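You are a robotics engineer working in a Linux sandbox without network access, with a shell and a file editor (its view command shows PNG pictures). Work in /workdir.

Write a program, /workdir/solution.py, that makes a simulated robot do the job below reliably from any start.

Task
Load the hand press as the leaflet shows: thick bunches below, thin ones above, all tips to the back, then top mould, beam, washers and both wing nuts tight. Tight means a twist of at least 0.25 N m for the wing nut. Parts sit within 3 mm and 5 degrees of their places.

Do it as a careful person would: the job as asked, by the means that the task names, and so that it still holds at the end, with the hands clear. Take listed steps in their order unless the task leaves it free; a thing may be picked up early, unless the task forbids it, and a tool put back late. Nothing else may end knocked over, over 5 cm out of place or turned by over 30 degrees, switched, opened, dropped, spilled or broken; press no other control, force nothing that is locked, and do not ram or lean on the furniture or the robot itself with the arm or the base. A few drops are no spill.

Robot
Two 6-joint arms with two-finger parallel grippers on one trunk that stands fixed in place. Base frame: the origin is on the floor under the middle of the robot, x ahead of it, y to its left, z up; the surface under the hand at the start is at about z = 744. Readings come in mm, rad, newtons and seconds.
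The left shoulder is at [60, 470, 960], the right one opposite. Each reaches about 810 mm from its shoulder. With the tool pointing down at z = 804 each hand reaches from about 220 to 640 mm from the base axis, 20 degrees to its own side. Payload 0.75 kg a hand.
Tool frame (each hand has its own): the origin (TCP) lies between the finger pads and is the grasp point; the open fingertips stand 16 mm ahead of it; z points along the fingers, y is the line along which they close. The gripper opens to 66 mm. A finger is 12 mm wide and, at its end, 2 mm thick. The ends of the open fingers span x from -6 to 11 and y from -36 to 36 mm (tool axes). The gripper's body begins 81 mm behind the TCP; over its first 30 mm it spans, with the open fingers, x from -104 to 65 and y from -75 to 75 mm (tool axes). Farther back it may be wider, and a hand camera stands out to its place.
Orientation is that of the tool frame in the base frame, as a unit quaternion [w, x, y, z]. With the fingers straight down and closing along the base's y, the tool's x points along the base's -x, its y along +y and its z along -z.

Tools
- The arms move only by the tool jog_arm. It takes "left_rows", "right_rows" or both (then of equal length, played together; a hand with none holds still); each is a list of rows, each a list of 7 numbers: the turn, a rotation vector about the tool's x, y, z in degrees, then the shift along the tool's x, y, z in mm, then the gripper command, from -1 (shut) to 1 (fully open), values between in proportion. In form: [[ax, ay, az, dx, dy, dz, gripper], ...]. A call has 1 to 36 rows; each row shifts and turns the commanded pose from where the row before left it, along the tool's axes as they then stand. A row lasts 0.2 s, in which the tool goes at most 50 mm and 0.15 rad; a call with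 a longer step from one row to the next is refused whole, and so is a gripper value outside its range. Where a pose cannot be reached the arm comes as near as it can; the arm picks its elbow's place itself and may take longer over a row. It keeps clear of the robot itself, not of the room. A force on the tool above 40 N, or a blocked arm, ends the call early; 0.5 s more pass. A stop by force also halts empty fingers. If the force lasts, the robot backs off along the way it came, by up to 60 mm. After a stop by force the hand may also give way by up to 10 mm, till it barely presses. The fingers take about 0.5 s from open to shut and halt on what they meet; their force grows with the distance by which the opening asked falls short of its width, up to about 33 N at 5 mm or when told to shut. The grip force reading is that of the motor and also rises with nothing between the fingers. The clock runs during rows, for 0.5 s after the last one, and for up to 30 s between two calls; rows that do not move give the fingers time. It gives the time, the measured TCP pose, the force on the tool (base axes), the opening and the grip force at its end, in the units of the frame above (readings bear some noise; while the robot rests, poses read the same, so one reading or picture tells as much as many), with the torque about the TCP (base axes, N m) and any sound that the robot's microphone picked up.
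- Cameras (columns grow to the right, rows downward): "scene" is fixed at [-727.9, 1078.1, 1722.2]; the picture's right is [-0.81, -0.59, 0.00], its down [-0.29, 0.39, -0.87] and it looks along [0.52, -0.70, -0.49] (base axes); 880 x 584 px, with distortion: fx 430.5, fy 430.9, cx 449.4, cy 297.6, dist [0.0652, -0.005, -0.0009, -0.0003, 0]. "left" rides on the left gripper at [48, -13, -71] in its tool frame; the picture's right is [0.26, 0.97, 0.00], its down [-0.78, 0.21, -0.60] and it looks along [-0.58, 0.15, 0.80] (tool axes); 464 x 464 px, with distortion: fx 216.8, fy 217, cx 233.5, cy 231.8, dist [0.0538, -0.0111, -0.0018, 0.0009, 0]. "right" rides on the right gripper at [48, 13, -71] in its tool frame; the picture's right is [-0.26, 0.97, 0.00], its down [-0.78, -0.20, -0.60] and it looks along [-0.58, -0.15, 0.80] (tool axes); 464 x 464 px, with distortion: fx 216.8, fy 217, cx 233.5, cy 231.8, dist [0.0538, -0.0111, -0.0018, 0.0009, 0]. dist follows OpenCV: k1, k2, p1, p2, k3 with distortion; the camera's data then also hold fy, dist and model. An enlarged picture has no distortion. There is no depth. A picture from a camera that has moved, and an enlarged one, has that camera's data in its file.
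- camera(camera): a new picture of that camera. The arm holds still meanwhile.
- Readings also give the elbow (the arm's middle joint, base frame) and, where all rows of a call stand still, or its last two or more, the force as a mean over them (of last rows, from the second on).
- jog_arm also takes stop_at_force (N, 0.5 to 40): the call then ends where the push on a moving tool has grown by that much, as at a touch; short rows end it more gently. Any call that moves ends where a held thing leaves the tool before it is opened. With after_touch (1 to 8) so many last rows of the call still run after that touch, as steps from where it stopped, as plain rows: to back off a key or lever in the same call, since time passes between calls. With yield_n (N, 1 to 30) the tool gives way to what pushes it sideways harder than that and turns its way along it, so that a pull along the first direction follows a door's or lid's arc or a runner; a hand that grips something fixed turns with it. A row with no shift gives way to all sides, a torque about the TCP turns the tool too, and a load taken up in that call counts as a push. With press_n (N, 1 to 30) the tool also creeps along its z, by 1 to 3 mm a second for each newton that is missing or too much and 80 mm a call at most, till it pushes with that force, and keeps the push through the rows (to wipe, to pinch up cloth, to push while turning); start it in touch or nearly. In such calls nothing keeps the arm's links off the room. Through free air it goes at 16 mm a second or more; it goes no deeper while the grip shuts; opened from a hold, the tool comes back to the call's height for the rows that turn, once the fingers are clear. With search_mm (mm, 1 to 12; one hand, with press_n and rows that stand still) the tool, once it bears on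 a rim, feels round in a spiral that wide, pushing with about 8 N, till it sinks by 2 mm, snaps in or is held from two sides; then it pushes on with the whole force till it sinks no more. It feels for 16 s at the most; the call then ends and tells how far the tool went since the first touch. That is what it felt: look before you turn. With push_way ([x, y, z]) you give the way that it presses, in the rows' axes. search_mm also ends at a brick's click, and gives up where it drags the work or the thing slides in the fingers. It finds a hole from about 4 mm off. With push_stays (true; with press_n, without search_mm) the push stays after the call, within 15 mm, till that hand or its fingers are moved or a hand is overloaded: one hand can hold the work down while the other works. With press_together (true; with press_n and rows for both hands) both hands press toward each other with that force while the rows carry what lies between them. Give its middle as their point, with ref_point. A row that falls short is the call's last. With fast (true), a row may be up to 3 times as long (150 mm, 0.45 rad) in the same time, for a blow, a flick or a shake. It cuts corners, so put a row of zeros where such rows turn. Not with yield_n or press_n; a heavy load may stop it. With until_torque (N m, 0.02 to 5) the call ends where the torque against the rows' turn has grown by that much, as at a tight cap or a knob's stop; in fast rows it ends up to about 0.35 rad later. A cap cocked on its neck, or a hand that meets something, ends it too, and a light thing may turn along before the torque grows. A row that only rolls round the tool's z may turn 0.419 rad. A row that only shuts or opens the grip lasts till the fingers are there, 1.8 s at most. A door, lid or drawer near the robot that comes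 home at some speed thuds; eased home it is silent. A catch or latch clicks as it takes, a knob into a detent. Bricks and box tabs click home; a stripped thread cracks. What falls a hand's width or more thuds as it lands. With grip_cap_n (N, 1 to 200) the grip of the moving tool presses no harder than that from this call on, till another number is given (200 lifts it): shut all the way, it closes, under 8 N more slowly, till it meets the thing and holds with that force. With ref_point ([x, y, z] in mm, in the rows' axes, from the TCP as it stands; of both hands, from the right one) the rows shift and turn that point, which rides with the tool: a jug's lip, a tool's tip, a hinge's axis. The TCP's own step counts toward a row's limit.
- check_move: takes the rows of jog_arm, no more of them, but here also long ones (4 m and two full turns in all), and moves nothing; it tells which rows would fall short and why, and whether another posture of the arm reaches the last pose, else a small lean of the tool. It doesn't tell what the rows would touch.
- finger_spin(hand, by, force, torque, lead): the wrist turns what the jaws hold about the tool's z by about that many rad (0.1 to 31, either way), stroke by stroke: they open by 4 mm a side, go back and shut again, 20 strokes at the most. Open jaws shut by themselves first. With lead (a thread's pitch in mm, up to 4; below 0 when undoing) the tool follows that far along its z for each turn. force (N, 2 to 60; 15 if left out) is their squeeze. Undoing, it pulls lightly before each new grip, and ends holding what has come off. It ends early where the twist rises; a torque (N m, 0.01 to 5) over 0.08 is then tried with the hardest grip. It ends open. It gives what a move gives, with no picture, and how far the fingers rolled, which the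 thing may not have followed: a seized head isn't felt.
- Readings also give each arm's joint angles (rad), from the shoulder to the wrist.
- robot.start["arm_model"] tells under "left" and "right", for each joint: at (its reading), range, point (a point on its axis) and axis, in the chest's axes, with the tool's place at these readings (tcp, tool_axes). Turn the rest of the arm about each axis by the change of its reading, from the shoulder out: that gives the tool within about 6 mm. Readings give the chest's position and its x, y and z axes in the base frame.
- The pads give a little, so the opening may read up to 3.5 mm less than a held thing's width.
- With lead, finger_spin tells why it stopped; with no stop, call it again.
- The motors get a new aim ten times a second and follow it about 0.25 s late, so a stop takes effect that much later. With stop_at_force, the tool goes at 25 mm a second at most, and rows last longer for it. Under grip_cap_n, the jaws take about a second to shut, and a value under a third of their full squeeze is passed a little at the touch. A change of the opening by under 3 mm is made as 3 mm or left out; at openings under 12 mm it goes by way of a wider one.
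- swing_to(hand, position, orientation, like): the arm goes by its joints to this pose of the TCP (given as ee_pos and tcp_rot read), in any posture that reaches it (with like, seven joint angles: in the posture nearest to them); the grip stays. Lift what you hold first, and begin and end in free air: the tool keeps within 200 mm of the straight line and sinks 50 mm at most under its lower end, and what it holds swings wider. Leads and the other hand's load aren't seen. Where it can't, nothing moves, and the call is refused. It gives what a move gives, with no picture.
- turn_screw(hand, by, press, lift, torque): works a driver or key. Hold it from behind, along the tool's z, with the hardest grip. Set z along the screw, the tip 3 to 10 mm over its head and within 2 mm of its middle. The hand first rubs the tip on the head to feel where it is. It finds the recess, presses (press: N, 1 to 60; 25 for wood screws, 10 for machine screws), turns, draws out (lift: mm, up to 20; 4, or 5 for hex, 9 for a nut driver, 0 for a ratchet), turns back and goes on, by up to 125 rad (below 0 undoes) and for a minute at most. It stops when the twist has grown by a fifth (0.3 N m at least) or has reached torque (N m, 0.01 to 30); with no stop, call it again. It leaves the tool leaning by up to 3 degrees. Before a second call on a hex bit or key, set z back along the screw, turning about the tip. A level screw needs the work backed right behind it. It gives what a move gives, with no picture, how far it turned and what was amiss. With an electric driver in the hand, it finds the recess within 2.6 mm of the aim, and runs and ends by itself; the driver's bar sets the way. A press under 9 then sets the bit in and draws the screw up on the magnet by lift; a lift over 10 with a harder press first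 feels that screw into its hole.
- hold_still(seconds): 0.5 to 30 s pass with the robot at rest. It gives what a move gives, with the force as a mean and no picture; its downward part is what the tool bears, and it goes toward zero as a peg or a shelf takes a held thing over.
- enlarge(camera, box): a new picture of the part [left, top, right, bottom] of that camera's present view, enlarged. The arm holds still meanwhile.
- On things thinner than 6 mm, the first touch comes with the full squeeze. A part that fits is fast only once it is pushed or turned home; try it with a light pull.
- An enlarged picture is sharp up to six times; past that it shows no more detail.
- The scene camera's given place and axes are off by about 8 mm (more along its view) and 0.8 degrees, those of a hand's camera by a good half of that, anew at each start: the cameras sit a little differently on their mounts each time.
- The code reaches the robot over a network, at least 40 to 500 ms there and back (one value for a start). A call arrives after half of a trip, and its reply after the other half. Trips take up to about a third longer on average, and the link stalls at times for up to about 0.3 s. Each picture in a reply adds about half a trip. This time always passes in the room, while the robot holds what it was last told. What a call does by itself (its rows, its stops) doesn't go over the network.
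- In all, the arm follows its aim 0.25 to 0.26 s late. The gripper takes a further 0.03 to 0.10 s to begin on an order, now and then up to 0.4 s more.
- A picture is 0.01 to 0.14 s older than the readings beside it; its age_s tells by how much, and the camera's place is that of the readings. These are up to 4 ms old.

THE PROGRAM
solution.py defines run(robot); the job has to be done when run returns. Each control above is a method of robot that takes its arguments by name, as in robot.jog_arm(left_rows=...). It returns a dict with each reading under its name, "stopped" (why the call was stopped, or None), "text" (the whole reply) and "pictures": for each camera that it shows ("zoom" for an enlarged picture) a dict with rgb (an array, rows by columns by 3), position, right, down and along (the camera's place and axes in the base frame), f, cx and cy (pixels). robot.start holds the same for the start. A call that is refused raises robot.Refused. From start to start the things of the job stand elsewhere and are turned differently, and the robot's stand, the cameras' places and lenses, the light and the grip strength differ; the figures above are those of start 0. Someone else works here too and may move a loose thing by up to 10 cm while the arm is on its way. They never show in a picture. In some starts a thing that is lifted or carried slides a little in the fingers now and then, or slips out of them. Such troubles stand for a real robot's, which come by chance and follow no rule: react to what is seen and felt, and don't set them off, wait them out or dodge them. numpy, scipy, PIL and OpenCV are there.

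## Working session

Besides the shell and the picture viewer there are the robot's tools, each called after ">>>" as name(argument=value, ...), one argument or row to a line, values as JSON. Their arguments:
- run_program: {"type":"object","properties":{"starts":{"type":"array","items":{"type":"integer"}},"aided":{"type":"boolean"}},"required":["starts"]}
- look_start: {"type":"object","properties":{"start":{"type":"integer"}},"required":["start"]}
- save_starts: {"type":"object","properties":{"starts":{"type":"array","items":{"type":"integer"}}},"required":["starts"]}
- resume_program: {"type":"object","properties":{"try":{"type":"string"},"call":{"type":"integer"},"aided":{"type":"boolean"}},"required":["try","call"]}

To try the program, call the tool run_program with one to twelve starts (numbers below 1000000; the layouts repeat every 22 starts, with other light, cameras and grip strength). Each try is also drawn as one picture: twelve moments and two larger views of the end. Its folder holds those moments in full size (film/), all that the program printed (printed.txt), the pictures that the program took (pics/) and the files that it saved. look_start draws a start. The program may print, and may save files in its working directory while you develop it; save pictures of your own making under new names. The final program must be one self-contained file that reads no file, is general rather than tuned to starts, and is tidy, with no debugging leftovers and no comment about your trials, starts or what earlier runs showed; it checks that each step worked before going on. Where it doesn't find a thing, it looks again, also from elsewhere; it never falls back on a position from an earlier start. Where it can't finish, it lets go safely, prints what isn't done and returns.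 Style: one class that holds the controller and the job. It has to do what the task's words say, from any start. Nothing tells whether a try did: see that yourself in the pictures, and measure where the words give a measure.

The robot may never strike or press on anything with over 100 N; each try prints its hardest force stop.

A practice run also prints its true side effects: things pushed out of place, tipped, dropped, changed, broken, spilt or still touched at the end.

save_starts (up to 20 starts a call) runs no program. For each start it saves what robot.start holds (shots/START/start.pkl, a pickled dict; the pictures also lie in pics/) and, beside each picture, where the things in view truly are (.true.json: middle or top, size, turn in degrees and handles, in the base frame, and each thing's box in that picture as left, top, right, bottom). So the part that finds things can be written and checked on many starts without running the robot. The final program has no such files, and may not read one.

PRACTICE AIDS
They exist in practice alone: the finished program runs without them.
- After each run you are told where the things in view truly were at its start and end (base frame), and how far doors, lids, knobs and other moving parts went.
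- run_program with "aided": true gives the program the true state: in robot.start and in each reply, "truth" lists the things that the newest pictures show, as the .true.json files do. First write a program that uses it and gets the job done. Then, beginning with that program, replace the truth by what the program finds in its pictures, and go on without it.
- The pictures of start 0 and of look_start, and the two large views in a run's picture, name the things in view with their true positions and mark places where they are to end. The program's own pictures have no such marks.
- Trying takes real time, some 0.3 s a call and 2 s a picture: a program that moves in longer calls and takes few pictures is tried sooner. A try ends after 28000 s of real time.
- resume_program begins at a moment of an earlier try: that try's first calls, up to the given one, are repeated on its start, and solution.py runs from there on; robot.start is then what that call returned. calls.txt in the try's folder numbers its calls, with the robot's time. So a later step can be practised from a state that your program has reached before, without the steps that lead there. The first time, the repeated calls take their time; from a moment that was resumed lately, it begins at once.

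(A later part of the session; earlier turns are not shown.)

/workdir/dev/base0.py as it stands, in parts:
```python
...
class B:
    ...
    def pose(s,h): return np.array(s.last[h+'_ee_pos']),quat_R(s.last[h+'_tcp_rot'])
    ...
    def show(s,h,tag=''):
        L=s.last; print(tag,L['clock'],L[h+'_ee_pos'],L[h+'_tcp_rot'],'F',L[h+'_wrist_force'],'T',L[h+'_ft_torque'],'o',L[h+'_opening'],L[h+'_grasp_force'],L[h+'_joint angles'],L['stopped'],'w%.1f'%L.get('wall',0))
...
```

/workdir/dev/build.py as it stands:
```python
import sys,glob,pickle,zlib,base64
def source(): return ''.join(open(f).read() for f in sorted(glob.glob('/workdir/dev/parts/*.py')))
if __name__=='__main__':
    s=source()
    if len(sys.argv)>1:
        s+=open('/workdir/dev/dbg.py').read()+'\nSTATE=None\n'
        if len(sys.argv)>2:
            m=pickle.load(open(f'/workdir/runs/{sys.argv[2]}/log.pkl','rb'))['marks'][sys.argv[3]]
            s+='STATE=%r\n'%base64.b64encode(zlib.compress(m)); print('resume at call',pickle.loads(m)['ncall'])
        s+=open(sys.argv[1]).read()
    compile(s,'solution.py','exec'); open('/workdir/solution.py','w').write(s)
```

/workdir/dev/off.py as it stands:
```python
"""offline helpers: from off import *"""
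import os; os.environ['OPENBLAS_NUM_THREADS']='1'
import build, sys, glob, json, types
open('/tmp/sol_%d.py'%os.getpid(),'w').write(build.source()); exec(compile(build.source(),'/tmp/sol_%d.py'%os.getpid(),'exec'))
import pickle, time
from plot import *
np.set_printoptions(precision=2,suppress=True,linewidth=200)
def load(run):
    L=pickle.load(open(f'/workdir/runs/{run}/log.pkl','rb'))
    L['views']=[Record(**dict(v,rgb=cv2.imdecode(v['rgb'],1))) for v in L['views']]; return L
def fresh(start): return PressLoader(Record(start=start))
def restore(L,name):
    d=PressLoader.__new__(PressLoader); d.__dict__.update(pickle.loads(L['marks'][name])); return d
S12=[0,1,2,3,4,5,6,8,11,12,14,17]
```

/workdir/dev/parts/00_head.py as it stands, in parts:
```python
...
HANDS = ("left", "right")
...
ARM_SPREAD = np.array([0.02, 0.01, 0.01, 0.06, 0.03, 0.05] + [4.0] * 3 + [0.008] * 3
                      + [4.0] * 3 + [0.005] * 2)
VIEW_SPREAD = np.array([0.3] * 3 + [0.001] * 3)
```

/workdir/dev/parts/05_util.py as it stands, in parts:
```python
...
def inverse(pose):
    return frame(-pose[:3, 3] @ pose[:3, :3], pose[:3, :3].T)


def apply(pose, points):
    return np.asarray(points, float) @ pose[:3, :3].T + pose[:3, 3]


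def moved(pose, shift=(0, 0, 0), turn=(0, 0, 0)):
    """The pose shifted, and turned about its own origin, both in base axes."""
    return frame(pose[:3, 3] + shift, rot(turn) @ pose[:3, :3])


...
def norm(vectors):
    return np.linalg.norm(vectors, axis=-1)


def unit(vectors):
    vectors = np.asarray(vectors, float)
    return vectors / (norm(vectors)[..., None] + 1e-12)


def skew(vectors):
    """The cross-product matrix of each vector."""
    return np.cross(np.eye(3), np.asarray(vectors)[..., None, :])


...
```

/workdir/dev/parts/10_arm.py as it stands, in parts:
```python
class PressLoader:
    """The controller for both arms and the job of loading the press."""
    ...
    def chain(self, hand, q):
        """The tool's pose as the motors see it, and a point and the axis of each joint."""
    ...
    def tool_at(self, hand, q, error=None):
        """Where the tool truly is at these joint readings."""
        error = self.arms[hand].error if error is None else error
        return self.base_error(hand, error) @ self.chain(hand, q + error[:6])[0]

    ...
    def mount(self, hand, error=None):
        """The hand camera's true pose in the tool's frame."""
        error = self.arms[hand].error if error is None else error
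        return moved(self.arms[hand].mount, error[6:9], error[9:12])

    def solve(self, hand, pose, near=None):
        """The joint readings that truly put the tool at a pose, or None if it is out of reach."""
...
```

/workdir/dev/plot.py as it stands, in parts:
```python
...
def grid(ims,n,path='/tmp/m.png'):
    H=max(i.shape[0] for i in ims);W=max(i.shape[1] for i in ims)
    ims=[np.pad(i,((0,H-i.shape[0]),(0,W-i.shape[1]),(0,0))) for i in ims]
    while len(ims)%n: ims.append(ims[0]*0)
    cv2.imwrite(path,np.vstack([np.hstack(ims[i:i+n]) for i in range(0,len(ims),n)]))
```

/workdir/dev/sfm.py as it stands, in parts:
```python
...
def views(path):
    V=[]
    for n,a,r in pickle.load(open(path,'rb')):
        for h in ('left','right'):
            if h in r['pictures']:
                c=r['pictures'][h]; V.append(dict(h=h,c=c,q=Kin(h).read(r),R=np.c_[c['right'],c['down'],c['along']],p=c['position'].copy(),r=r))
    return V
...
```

View /tmp/m.png

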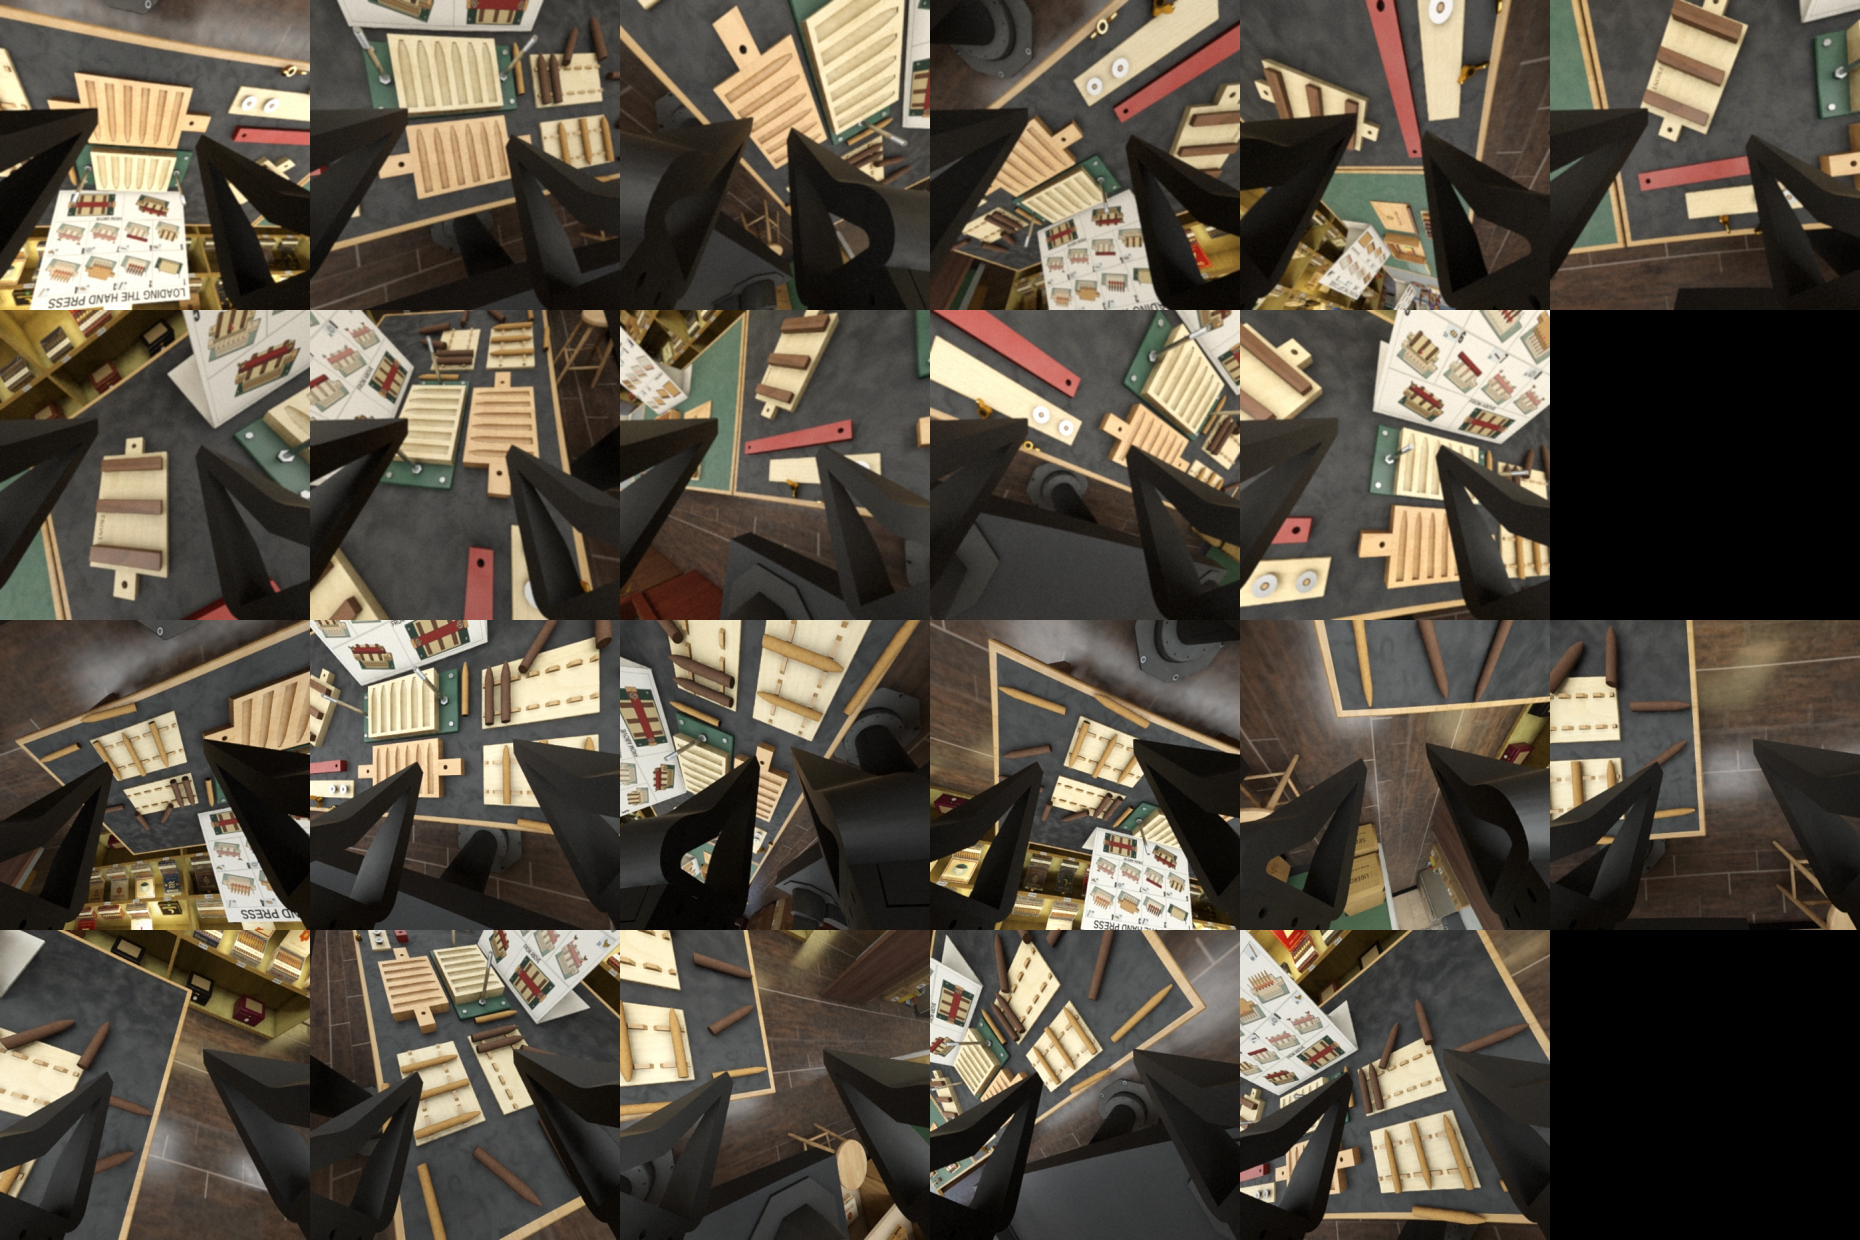

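```bash
cd /workdir/dev; cat >> parts/20_view.py <<'E'

    @staticmethod
    def project(view, points):
        """The pixels at which points show. Those behind the camera land far outside."""
        local = (np.asarray(points, float) - view.pose[:3, 3]) @ view.pose[:3, :3]
        flat = local[..., :2] / np.maximum(local[..., 2:], 0.05 * norm(local)[..., None] + 1e-6)
        return PressLoader.distort(view, flat) * view.focal + view.centre

    @staticmethod
    def distort(view, flat):
        k1, k2, p1, p2, _ = view.dist
        x, y = np.moveaxis(np.clip(flat, -1.5, 1.5), -1, 0)
        r2 = np.minimum(x * x + y * y, 2.5)
        return flat * (1 + k1 * r2 + k2 * r2 * r2)[..., None] + np.stack(
            [2 * p1 * x * y + p2 * (r2 + 2 * x * x), 2 * p2 * x * y + p1 * (r2 + 2 * y * y)], -1)

    def undistort(self, view, pixels):
        flat = seen = (np.asarray(pixels, float) - view.centre) / view.focal
        for _ in range(6):
            flat = flat + seen - self.distort(view, flat)
        return flat

    def rays(self, view, pixels):
        flat = self.undistort(view, pixels)
        return unit(flat @ view.pose[:3, :2].T + view.pose[:3, 2])

    def on_level(self, view, pixels, height):
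        """Where the rays through these pixels meet a level plane."""
        rays, eye = self.rays(view, pixels), view.pose[:3, 3]
        return eye + rays * (height - eye[2]) / np.minimum(rays[..., 2:], -0.05)

    def outline(self, view, points):
        """The outline of a convex solid in a view."""
        return cv2.convexHull(np.round(self.project(view, points)).astype(np.int32))

    def past_fingers(self, view):
        """The mask of the pixels that the hand's own fingers leave free."""
        free = np.ones(view.rgb.shape[:2], np.uint8)
        tool = view.pose @ inverse(self.mount(view.hand))
        for side in (1, -1):
            finger = (FINGER + Y * view.opening / 2) * [1, side, 1]
            cv2.fillConvexPoly(free, self.outline(view, apply(tool, finger)), 0)
        return cv2.erode(free, np.ones((9, 9), np.uint8))
E
cat > parts/30_calib.py <<'E'

    # ------------------------------------------------------------------ calibration

    def camera_slopes(self, view):
        """How a view's camera shifts and turns with each calibrated value of its arm."""
        tool, points, axes = self.chain(view.hand, view.q + self.arms[view.hand].error[:6])
        eye, slopes = view.pose[:3, 3], np.zeros((6, len(ARM_SPREAD)))
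        slopes[:, :6] = np.vstack([np.cross(axes, eye - points).T, axes.T])
        slopes[:, 6:12] = block_diag(tool[:3, :3], tool[:3, :3])
        slopes[:5, 12:] = np.eye(5)
        slopes[:3, 15:] = np.cross([X, Y], eye - points[0]).T
        return slopes

    def features(self, view):
        free = cv2.erode(self.past_fingers(view), np.ones((15, 15), np.uint8))
        finder = cv2.SIFT_create(1500, 3, 0.012, 10, 1.6, cv2.CV_32F, True)
        spots, looks = finder.detectAndCompute(cv2.cvtColor(view.rgb, cv2.COLOR_RGB2GRAY), free)
        pixels = np.array([spot.pt for spot in spots]).reshape(-1, 2)
        looks = np.zeros((0, 128), np.float32) if looks is None else looks
        return Record(flat=self.undistort(view, pixels), rays=self.rays(view, pixels),
                      looks=np.sqrt(looks / looks.sum(1)[:, None]), eye=view.pose[:3, 3],
                      size=np.array([spot.size for spot in spots]))

    @staticmethod
    def match(a, b):
        """The indices of the features that two views have in common."""
        none = np.zeros((2, 0), int)
        if min(len(a.looks), len(b.looks)) < 15:
            return none
        likeness = a.looks @ b.looks.T
        own, mate = np.arange(len(likeness)), likeness.argmax(1)
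        best, mutual = likeness[own, mate], likeness.argmax(0)[mate] == own
        likeness[own, mate] = 0
        skewed = np.abs(np.cross(a.rays, b.rays[mate]) @ unit(a.eye - b.eye))
        own = own[mutual & (1 - best < 0.62 * (1 - likeness.max(1))) & (skewed < 0.14)]
        if len(own) < 14:
            return none
        agree = cv2.findEssentialMat(a.flat[own], b.flat[mate[own]], np.eye(3), cv2.RANSAC,
                                     0.99, 0.005)[1]
        if agree is None or agree.sum() < 12:
            return none
        own = own[agree.ravel() > 0]
        return np.array([own, mate[own]])

    def sightings(self, views):
        """Features seen from three or more places, and first guesses of where they are."""
        found = [self.features(view) for view in views]
        first = np.cumsum([0] + [len(f.flat) for f in found])
        pairs = np.hstack([self.match(a, b) + [[first[i]], [first[j]]]
                           for i, a in enumerate(found) for j, b in enumerate(found[:i])])
        links = coo_matrix((np.ones(pairs.shape[1]), pairs), shape=(first[-1], first[-1]))
        track = connected_components(links, directed=False)[1]
        kept = np.bincount(track)[track] >= 3
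        flat, rays, size = (np.concatenate([getattr(f, name) for f in found])[kept]
                            for name in ("flat", "rays", "size"))
        seen = Record(view=np.repeat(np.arange(len(views)), np.diff(first))[kept], flat=flat,
                      point=np.unique(track[kept], return_inverse=True)[1],
                      weight=1 / (1 + (size / 6) ** 2))
        eyes = np.array([f.eye for f in found])[seen.view]
        guess = eyes + rays * np.clip(-300 / np.minimum(rays[:, 2:], -0.01), 100, 900)
        across = np.eye(3) - rays[:, :, None] * rays[:, None]
        seen.places = np.linalg.solve(
            totals(seen.point, across + 0.02 * np.eye(3)),
            totals(seen.point, across @ eyes[..., None] + 0.02 * guess[..., None]))[..., 0]
        return seen

    def calibrate(self, views):
        """Adjusts both arms' errors till all views agree. Gives the number of good sightings."""
        seen, count, size = self.sightings(views), len(views), len(ARM_SPREAD)
        spread = np.r_[ARM_SPREAD, ARM_SPREAD, np.tile(VIEW_SPREAD, count)]
        state = np.r_[self.arms["left"].error, self.arms["right"].error, np.zeros(6 * count)]
        focal = views[0].focal[0]
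        for scale in np.repeat([20, 8, 3, 1, 0.6, 0.6], 5):
            poses = np.array([view.pose for view in views])[seen.view]
            turned, offsets = poses[:, :3, :3].swapaxes(1, 2), seen.places[seen.point] - poses[:, :3, 3]
            local = (turned @ offsets[..., None])[..., 0]
            depth = np.maximum(local[:, 2:], 30)
            flat = local[:, :2] / depth
            miss = focal * (seen.flat - flat)
            weight = 10 * seen.weight * (local[:, 2] > 30) / (1 + (norm(miss) / scale) ** 2) ** 2
            by_point = focal / depth[..., None] * (turned[:, :2] - flat[..., None] * turned[:, 2:])
            terms = np.concatenate([by_point, -by_point, by_point @ skew(offsets), miss[..., None]], 2)
            terms = weight[:, None, None] * terms.swapaxes(1, 2) @ terms
            of_point, of_view = totals(seen.point, terms), totals(seen.view, terms, count)
            mixed = np.zeros((count, len(of_point), 6, 3))
            np.add.at(mixed, (seen.view, seen.point), terms[:, 3:9, :3])
            ease = np.linalg.inv(of_point[:, :3, :3] + 1e-4 * np.eye(3))
            passed, mixed = (m.swapaxes(1, 2).reshape(6 * count, -1) for m in (mixed @ ease, mixed))
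            slopes = np.hstack([np.vstack([np.kron(np.eye(2)[HANDS.index(view.hand)],
                                                   self.camera_slopes(view)) for view in views]),
                                np.eye(6 * count)])
            stiff = slopes.T @ (block_diag(*of_view[:, 3:9, 3:9]) - passed @ mixed.T) @ slopes
            pull = slopes.T @ (of_view[:, 3:9, 9].ravel() - passed @ of_point[:, :3, 9].ravel())
            step = np.linalg.solve(stiff + np.diag(spread ** -2), pull - state / spread ** 2)
            state = state + step
            rest = of_point[:, :3, 9] - (slopes @ step @ mixed).reshape(-1, 3)
            seen.places += (ease @ rest[..., None])[..., 0]
            self.arms["left"].error, self.arms["right"].error = state[:size], state[size:2 * size]
            for view, play in zip(views, state[2 * size:].reshape(-1, 6)):
                view.pose = moved(self.tool_at(view.hand, view.q) @ self.mount(view.hand),
                                  play[:3], play[3:])
        self.seen, self.miss, self.cov, self.state = seen, miss, np.linalg.inv(stiff + np.diag(spread ** -2)), state  #DBG
        return int(np.sum(norm(miss) < 1))
E
cat >> parts/05_util.py <<'E'


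def totals(index, values, count=None):
    """The sum of the values that share each index."""
    sums = np.zeros((count or index.max() + 1, *values.shape[1:]))
    np.add.at(sums, index, values)
    return sums

E
cat >> parts/00_head.py <<'E'
# The corners of the finger on the tool's +y side, with the gripper shut.
FINGER = np.array([[x, y, z] for z, xs, ys in [(16, (-1, 10), (0, 2.5)), (-55, (-22, 24), (7, 28)),
                                               (-75, (-26, 24), (9, 34))] for x in xs for y in ys])

E
cat > c1.py <<'E'
from off import *
for s in (map(int,sys.argv[1:]) if len(sys.argv)>1 else S12):
    L=load(f'006_start{s}'); d=fresh(L['start']); V=L['views']; t=time.time()
    n=d.calibrate(V); e=norm(d.miss)
    print(s,n,len(e),'t %.1f'%(time.time()-t),np.bincount(d.seen.view[e<1],minlength=22),'slack',np.std(d.state[34:].reshape(-1,6)/VIEW_SPREAD).round(2))
    if s==0:
        for k in (0,17): print(d.state[k:k+17]/ARM_SPREAD); print(np.sqrt(np.diag(d.cov))[k:k+17]*np.where(ARM_SPREAD<1,1000,1))
    pickle.dump((d.arms,V,d.seen,e),open(f'/tmp/cal{s}.pkl','wb'))
E
python3 c1.py
```

```text
0 1351 1730 t 2.9 [115  54  36  85  18  81 135 172   1  15   1  20   5  15  97 118   3  16  27  75 120 142] slack 0.2
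[ 0.39  0.41 -0.63 -1.05  0.94 -0.57 -0.61  1.08  0.79  0.4   0.04 -0.02  0.12 -0.75  0.01  0.76 -0.09]
[4.64 3.48 2.83 0.87 1.01 7.93 0.43 0.48 0.68 0.83 0.77 7.86 3.24 2.72 2.97 3.18 3.55]
[ 0.97  0.15 -0.59 -0.61 -0.79  0.57  1.12  0.28 -0.19  1.21 -0.29  0.09 -0.13  0.75 -0.01 -0.77  0.09]
[4.58 2.73 2.3  0.69 0.81 7.9  0.38 0.47 0.7  0.58 0.58 7.85 3.25 2.72 2.97 3.13 3.5 ]
1 1684 2064 t 2.6 [129  75  44  67  26  51 167 163   2  37  14  33   9  18 210 137   4  32  88  68 191 119] slack 0.22
2 1394 1767 t 2.3 [ 94  43  28  71  15  79 125 164   0  16   1  22   2   3 116 178   0  22  42  86 131 156] slack 0.24
3 1612 2044 t 2.7 [154  63  51  80  30  63 193 203  11  16  23   3   8   1 163 134  13  19  67  52 162 103] slack 0.21
4 1315 1651 t 2.4 [129  26  37  82  35  64 145 124   2  10  15  24  17  10 144  92   6  12  70  52 148  71] slack 0.19
5 1660 2122 t 2.8 [129  82  79  89  57  79 162 151  29  17  49   5  10  10 172  92  30  20  82  75 176  65] slack 0.23
6 2017 2546 t 2.7 [141 105  98 139  70 103 191 209   4  18   8  37   3  21 162 195   5  22  94 148  98 146] slack 0.26
8 1518 1822 t 2.9 [ 99  89  44  35  55  37 157 158  18  23  16  25   6  19 148 154  29  13  52  69 115 157] slack 0.22
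11 1123 1398 t 3.0 [103  22  46  78  44  67 148 130   1   0   1   4   9   6 103  98   1   0  52  32 115  63] slack 0.22
12 1040 1283 t 2.6 [ 85  49  53  45  32  37 107  97  26  15  30   3  11  14 108  53  26  19  29  35 123  43] slack 0.27
14 1155 1401 t 2.9 [111  15  25  58  10  77 115 130  15  38  14  17  19  17 100  74   5  37  49  56 127  46] slack 0.2
17 1423 1803 t 2.8 [119  85  55  51  22  43 175 140   5  16  17  25   6  17 136 133  12  17  28  57 138 126] slack 0.34
```

```bash
cd /workdir/dev; cat >> off.py <<'E'
def cal(s):
    L=load(f'006_start{s}'); d=fresh(L['start']); d.arms,V,_,_=pickle.load(open(f'/tmp/cal{s}.pkl','rb')); return d,V,L
E
cat > c2.py <<'E'
from off import *
ims=[]
for s,i in [(0,0),(0,4),(0,3),(6,2),(11,3),(17,5)]:
    d,V,L=cal(s); v=V[i]; im=cv2.resize((255*(v.rgb[...,::-1]/255.)**0.6).astype(np.uint8),None,fx=1.3,fy=1.3,interpolation=cv2.INTER_CUBIC)
    tool=v.pose@inverse(d.mount(v.hand))
    for side in (1,-1):
        P=(d.project(v,apply(tool,(FINGER+Y*v.opening/2)*[1,side,1]))+.5)*1.3-.5
        cv2.polylines(im,[cv2.convexHull(np.round(P).astype(np.int32))],True,(0,255,0),1)
    ims.append(im)
grid(ims,3)
E
python3 c2.py
```

```text
(no output)
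```

View /tmp/m.png

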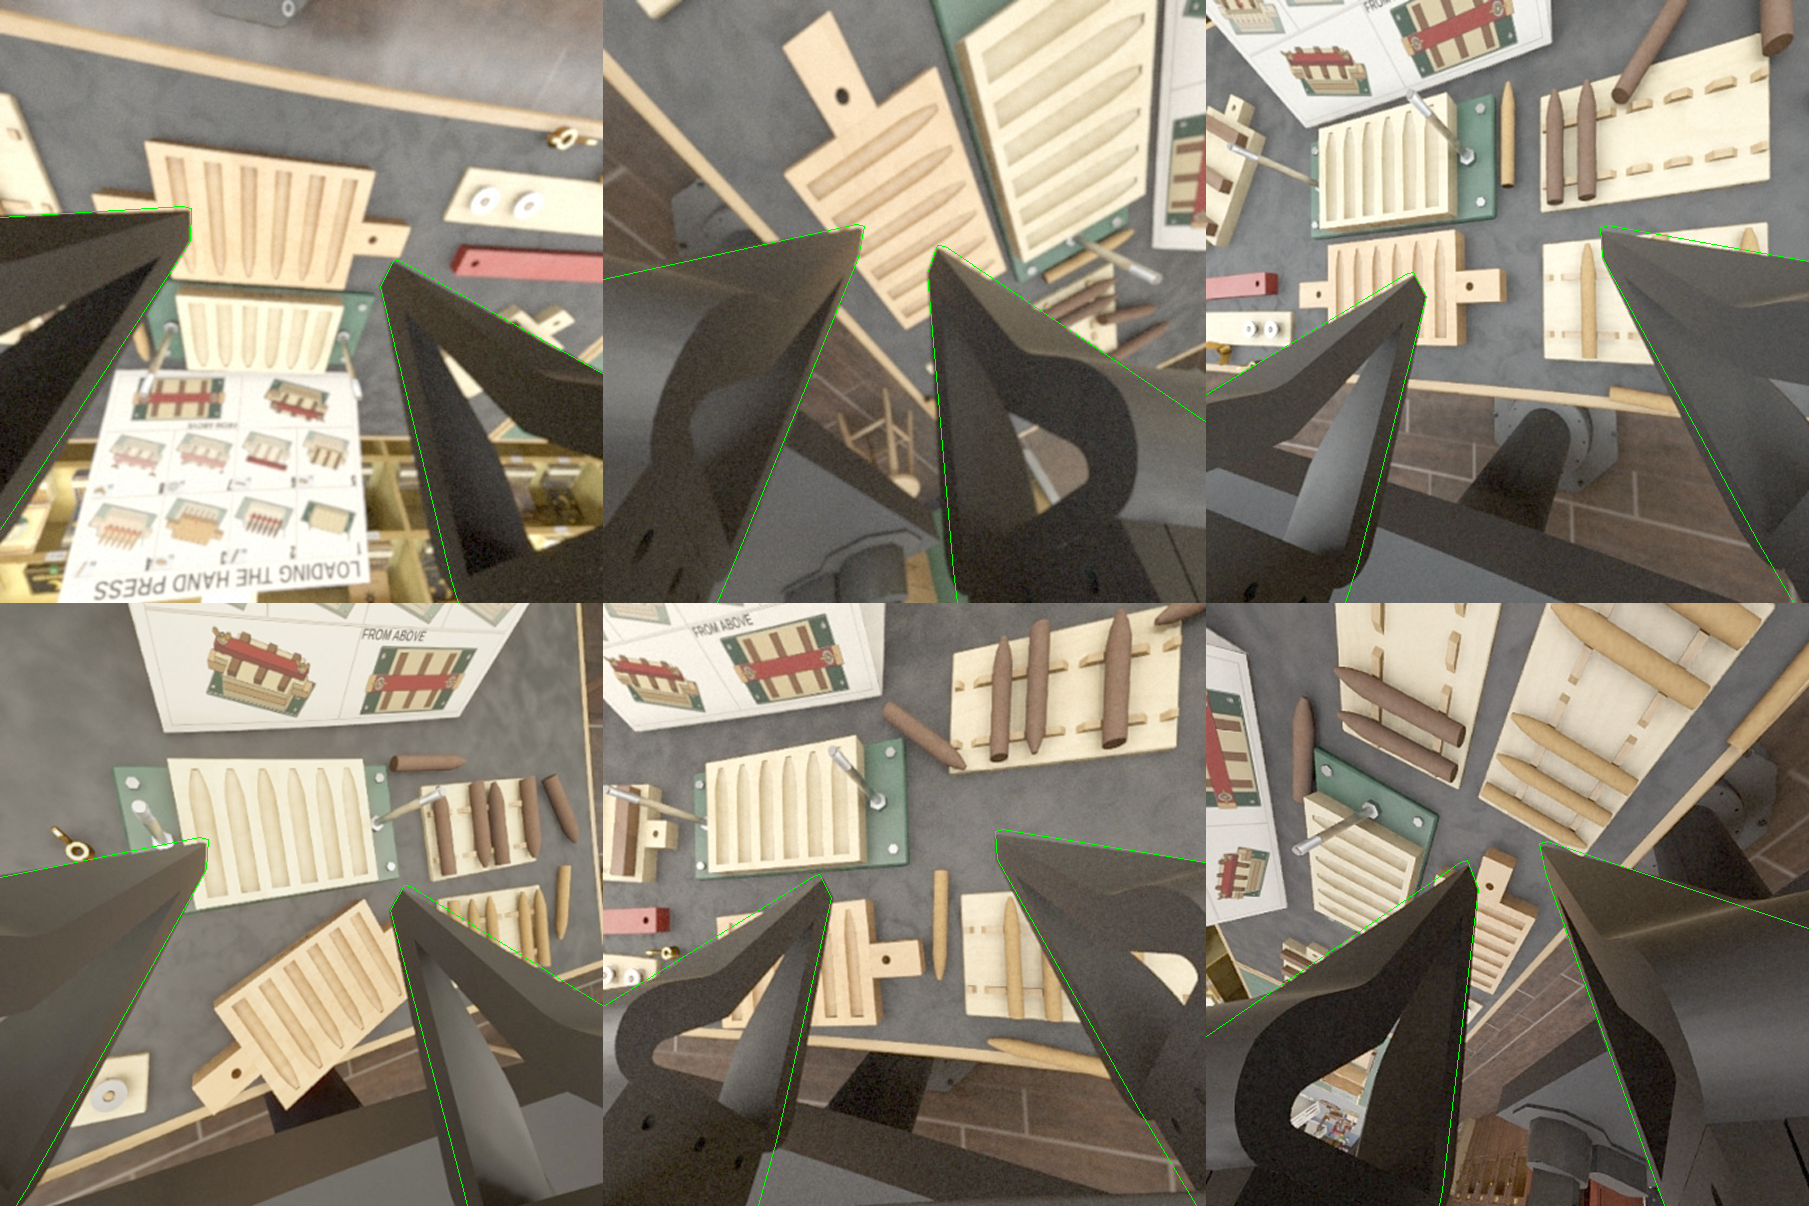

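```bash
cd /workdir/dev; cat > c3.py <<'E'
from off import *
ims=[]
for s in S12:
    d,V,L=cal(s); tz=[t for t in L['start']['truth'] if t['name']=='middle mould'][0]
    z=(tz.get('middle') or tz.get('top'))[2]
    xs=np.arange(900,100,-2.5); ys=np.arange(760,-760,-2.5); G=np.stack(np.broadcast_arrays(xs[:,None],ys[None],z),-1)
    acc=0;W=1e-9
    for v in V:
        u=d.project(v,G).astype(np.float32); w=cv2.remap(d.past_fingers(v),u,None,cv2.INTER_NEAREST)*(300/norm(G-v.pose[:3,3]))**10
        acc=acc+cv2.remap(v.rgb,u,None,cv2.INTER_LINEAR)*w[...,None]; W=W+w
    im=(acc/W[...,None]).astype(np.uint8)[...,::-1].copy(); cv2.putText(im,str(s),(5,20),0,0.7,(0,255,255),2); ims.append(im)
grid(ims,3); print(tz)
E
python3 c3.py
```

```text
Traceback (most recent call last):
  File "/workdir/dev/c3.py", line 5, in <module>
    z=(tz.get('middle') or tz.get('top'))[2]
      ~~~~~~~~~~~~~~~~~~~~~~~~~~~~~~~~~~~^^^
TypeError: 'NoneType' object is not subscriptable
```

View /tmp/m.png

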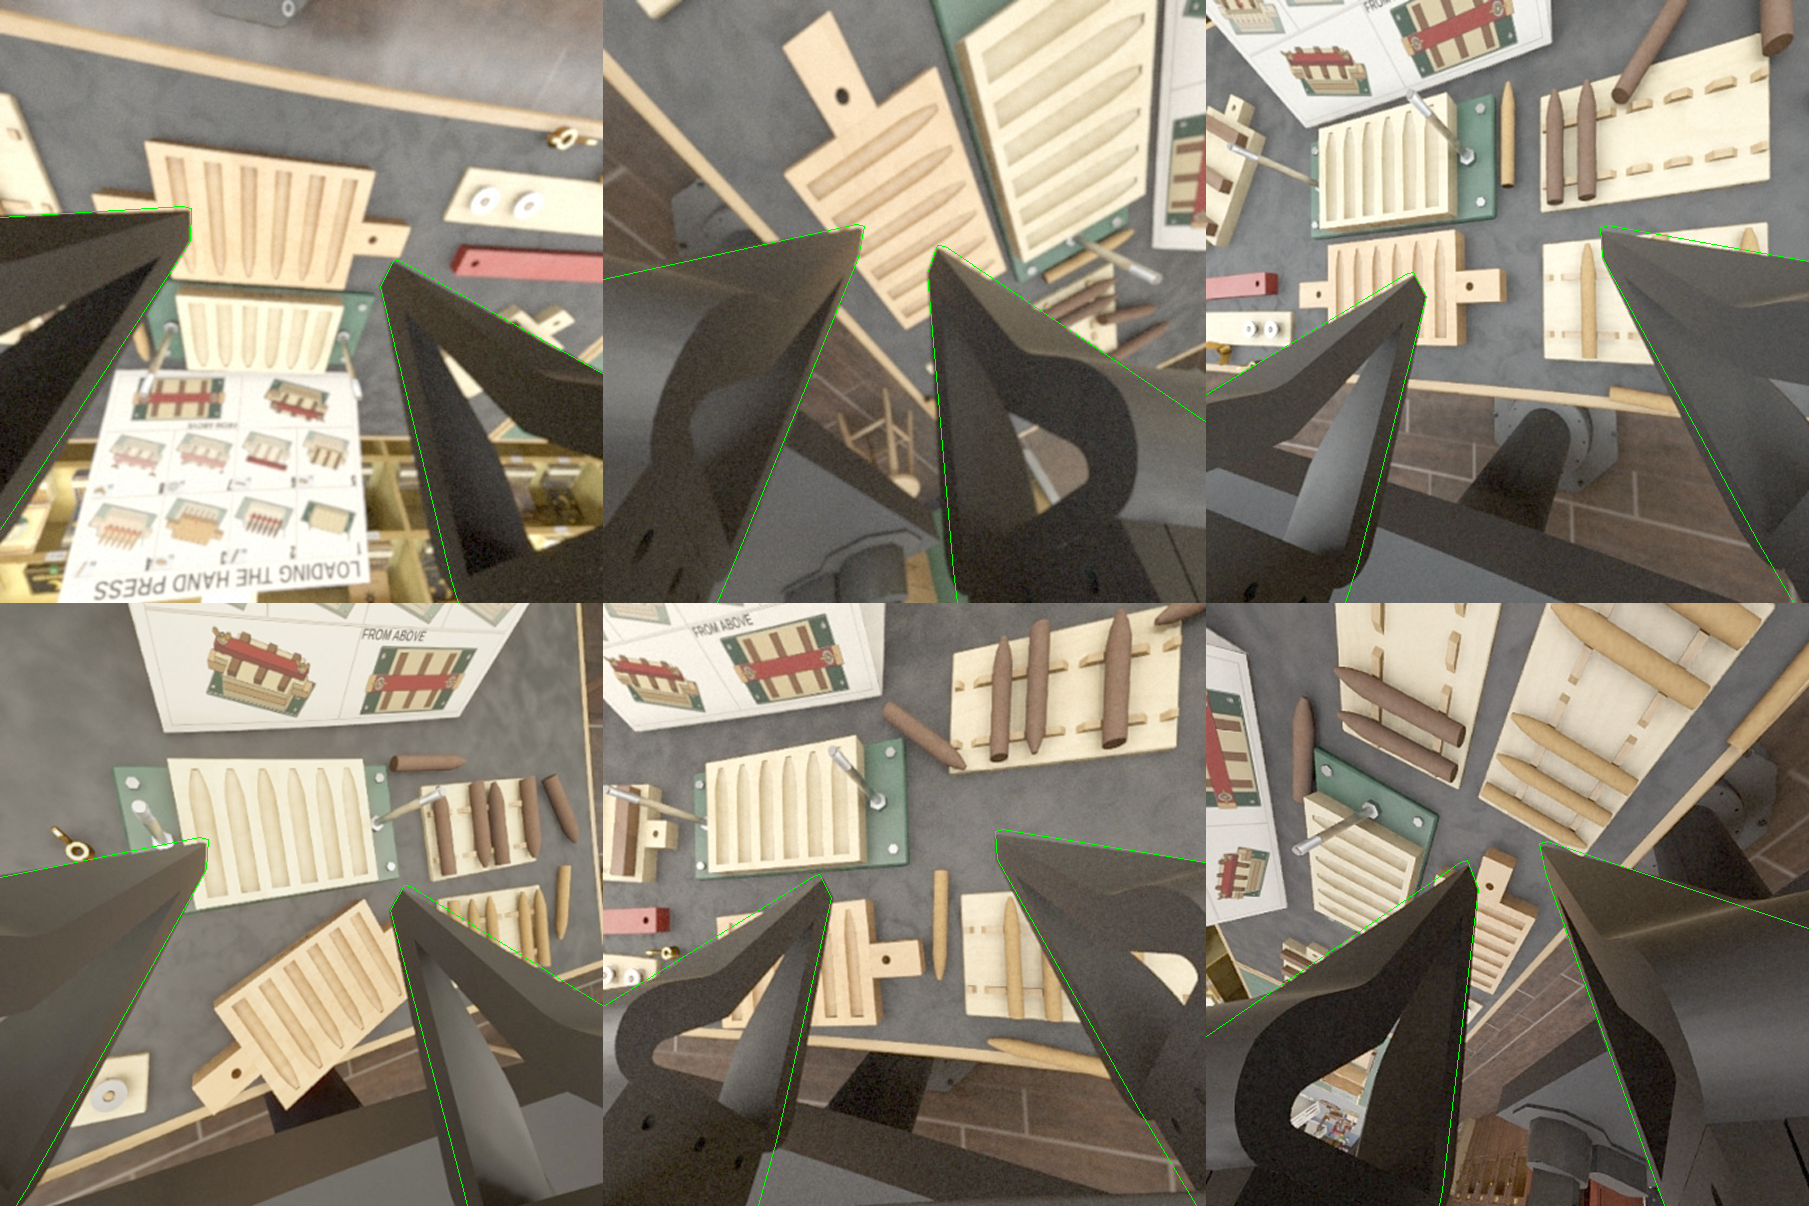

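```bash
cd /workdir/dev; python3 -c "
from off import *
L=load('006_start0'); print(L['start']['truth'][0])"
```

```text
{'name': 'middle mould', 'centre': [436.0, 110.0, 757.0], 'size': [344.0, 150.0, 26.0], 'yaw': -85.0, 'tilt': 0, 'foot_top_z': [744.0, 770.0]}
```

```bash
cd /workdir/dev; sed -i "s/(tz.get('middle') or tz.get('top'))/tz['centre']/" c3.py; python3 c3.py
```

```text
{'name': 'middle mould', 'centre': [419.0, 121.0, 745.0], 'size': [344.0, 150.0, 26.0], 'yaw': -88.0, 'tilt': 0, 'foot_top_z': [732.0, 758.0]}
```

View /tmp/m.png

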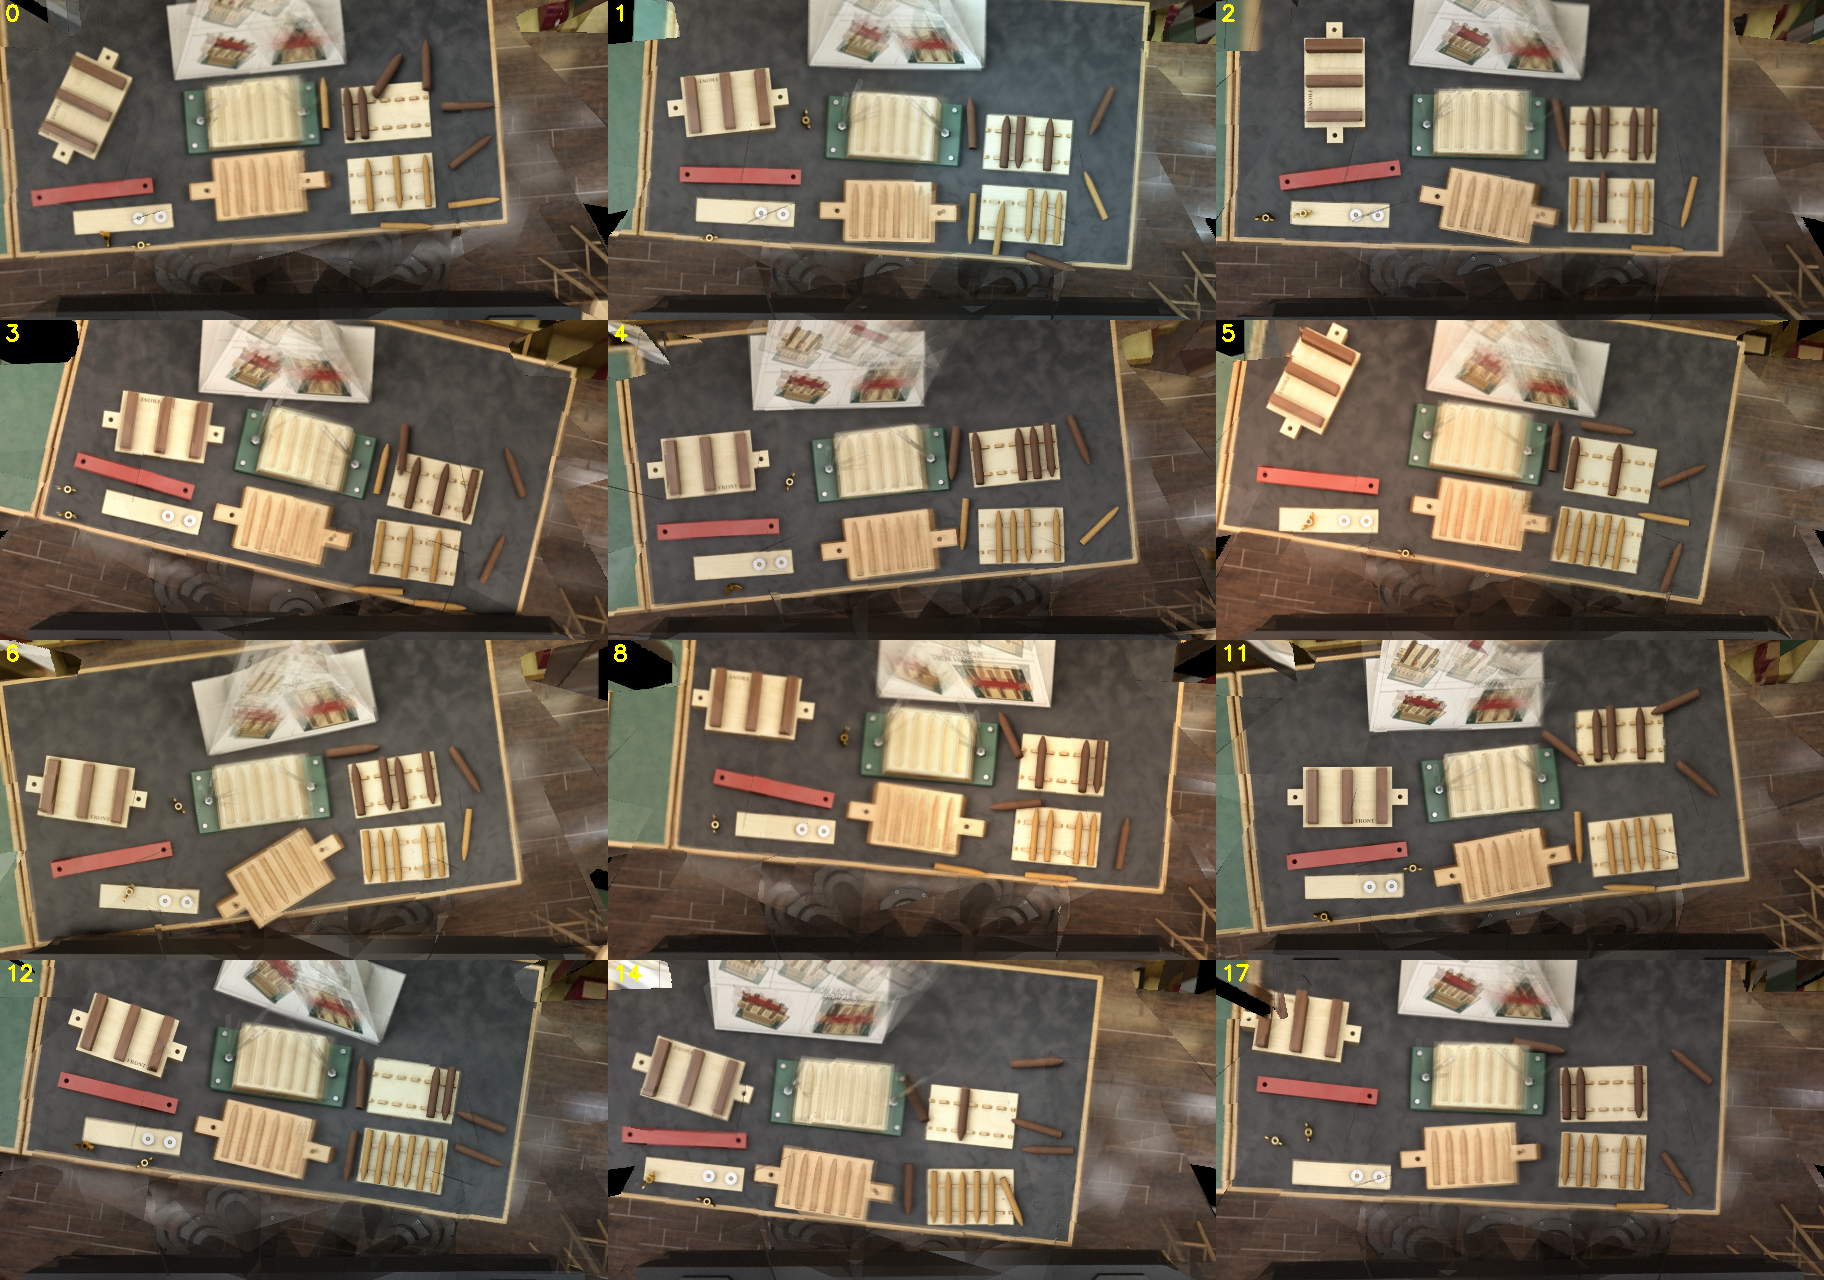

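```bash
cd /workdir/dev; cat > c4.py <<'E'
from off import *
ims=[]
for s in S12:
    d,V,L=cal(s); N={}
    for l in L['log']:
        for t in l['r'].get('truth',[]):
            if 'nut' in t['name']: N[tuple(np.round(np.array(t['centre'][:2])/8))]=t
    for t in N.values():
        print(s,t['centre'],t['size'],t['yaw'],t['tilt'],t['foot_top_z'],[k for k in t if k not in('name','centre','size','yaw','tilt','foot_top_z')])
        c=np.array(t['centre']); C=[]
        for v in V:
            u=d.project(v,c)
            if u.min()>15 and u.max()<449 and d.past_fingers(v)[int(u[1]),int(u[0])]: C.append(((c-v.pose[:3,3])@v.pose[:3,2],v,u))
        C.sort(key=lambda a:a[0]); C=(C*2)[:2]
        for z,v,u in C:
            w=int(90*217/z); im=cv2.resize(cv2.getRectSubPix(v.rgb,(w,w),tuple(u)),(150,150),interpolation=cv2.INTER_CUBIC)[...,::-1].copy(); cv2.putText(im,f"{s} t{t['tilt']}",(2,12),0,0.45,(0,255,255),1); ims.append(im)
grid(ims,10)
E
python3 c4.py
```

```text
6 [275.0, 436.0, 753.0] [50.0, 21.0, 24.0] -32.0 0 [741.0, 765.0] []
```

View /tmp/m.png

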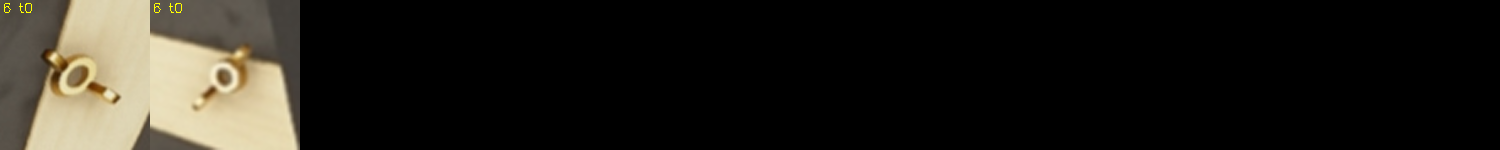

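```bash
cd /workdir/dev; cat > c4.py <<'E'
from off import *
ims=[]
NP={0:[(106,238),(142,243)],1:[(198,120),(102,238)],2:[(49,217),(87,213)],3:[(68,169),(68,195)],4:[(181,162),(126,268)],5:[(93,201),(189,232)],6:[(178,165),(130,251)],8:[(237,97),(107,185)],11:[(196,228),(107,276)],12:[(85,186),(145,202)],14:[(42,218),(98,241)],17:[(59,180),(92,172)]}
if __name__=='__main__':
  for s in S12:
    d,V,L=cal(s); z=[t for t in L['start']['truth'] if t['name']=='middle mould'][0]['centre'][2]
    for a,b in NP[s]:
        c=np.array([900-2.5*b,760-2.5*a,z]); C=[]
        for v in V:
            u=d.project(v,c)
            if u.min()>15 and u.max()<449 and d.past_fingers(v)[int(u[1]),int(u[0])]: C.append((norm(c-v.pose[:3,3]),v,u))
        C.sort(key=lambda a:a[0]); C=(C*2)[:2]
        for _,v,u in C:
            w=unit(c-v.pose[:3,3]); r=unit(np.cross(w,Z)); dn=np.cross(w,r); g=np.linspace(-42,42,140)
            im=cv2.remap(v.rgb,d.project(v,c+g[None,:,None]*r+g[:,None,None]*dn).astype(np.float32),None,cv2.INTER_CUBIC)[...,::-1].copy(); cv2.putText(im,f"{s} {np.degrees(np.arccos(-w[2])):.0f}",(2,12),0,0.45,(0,255,255),1); ims.append(im)
  grid(ims,12)
E
python3 c4.py
```

```text
(no output)
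```

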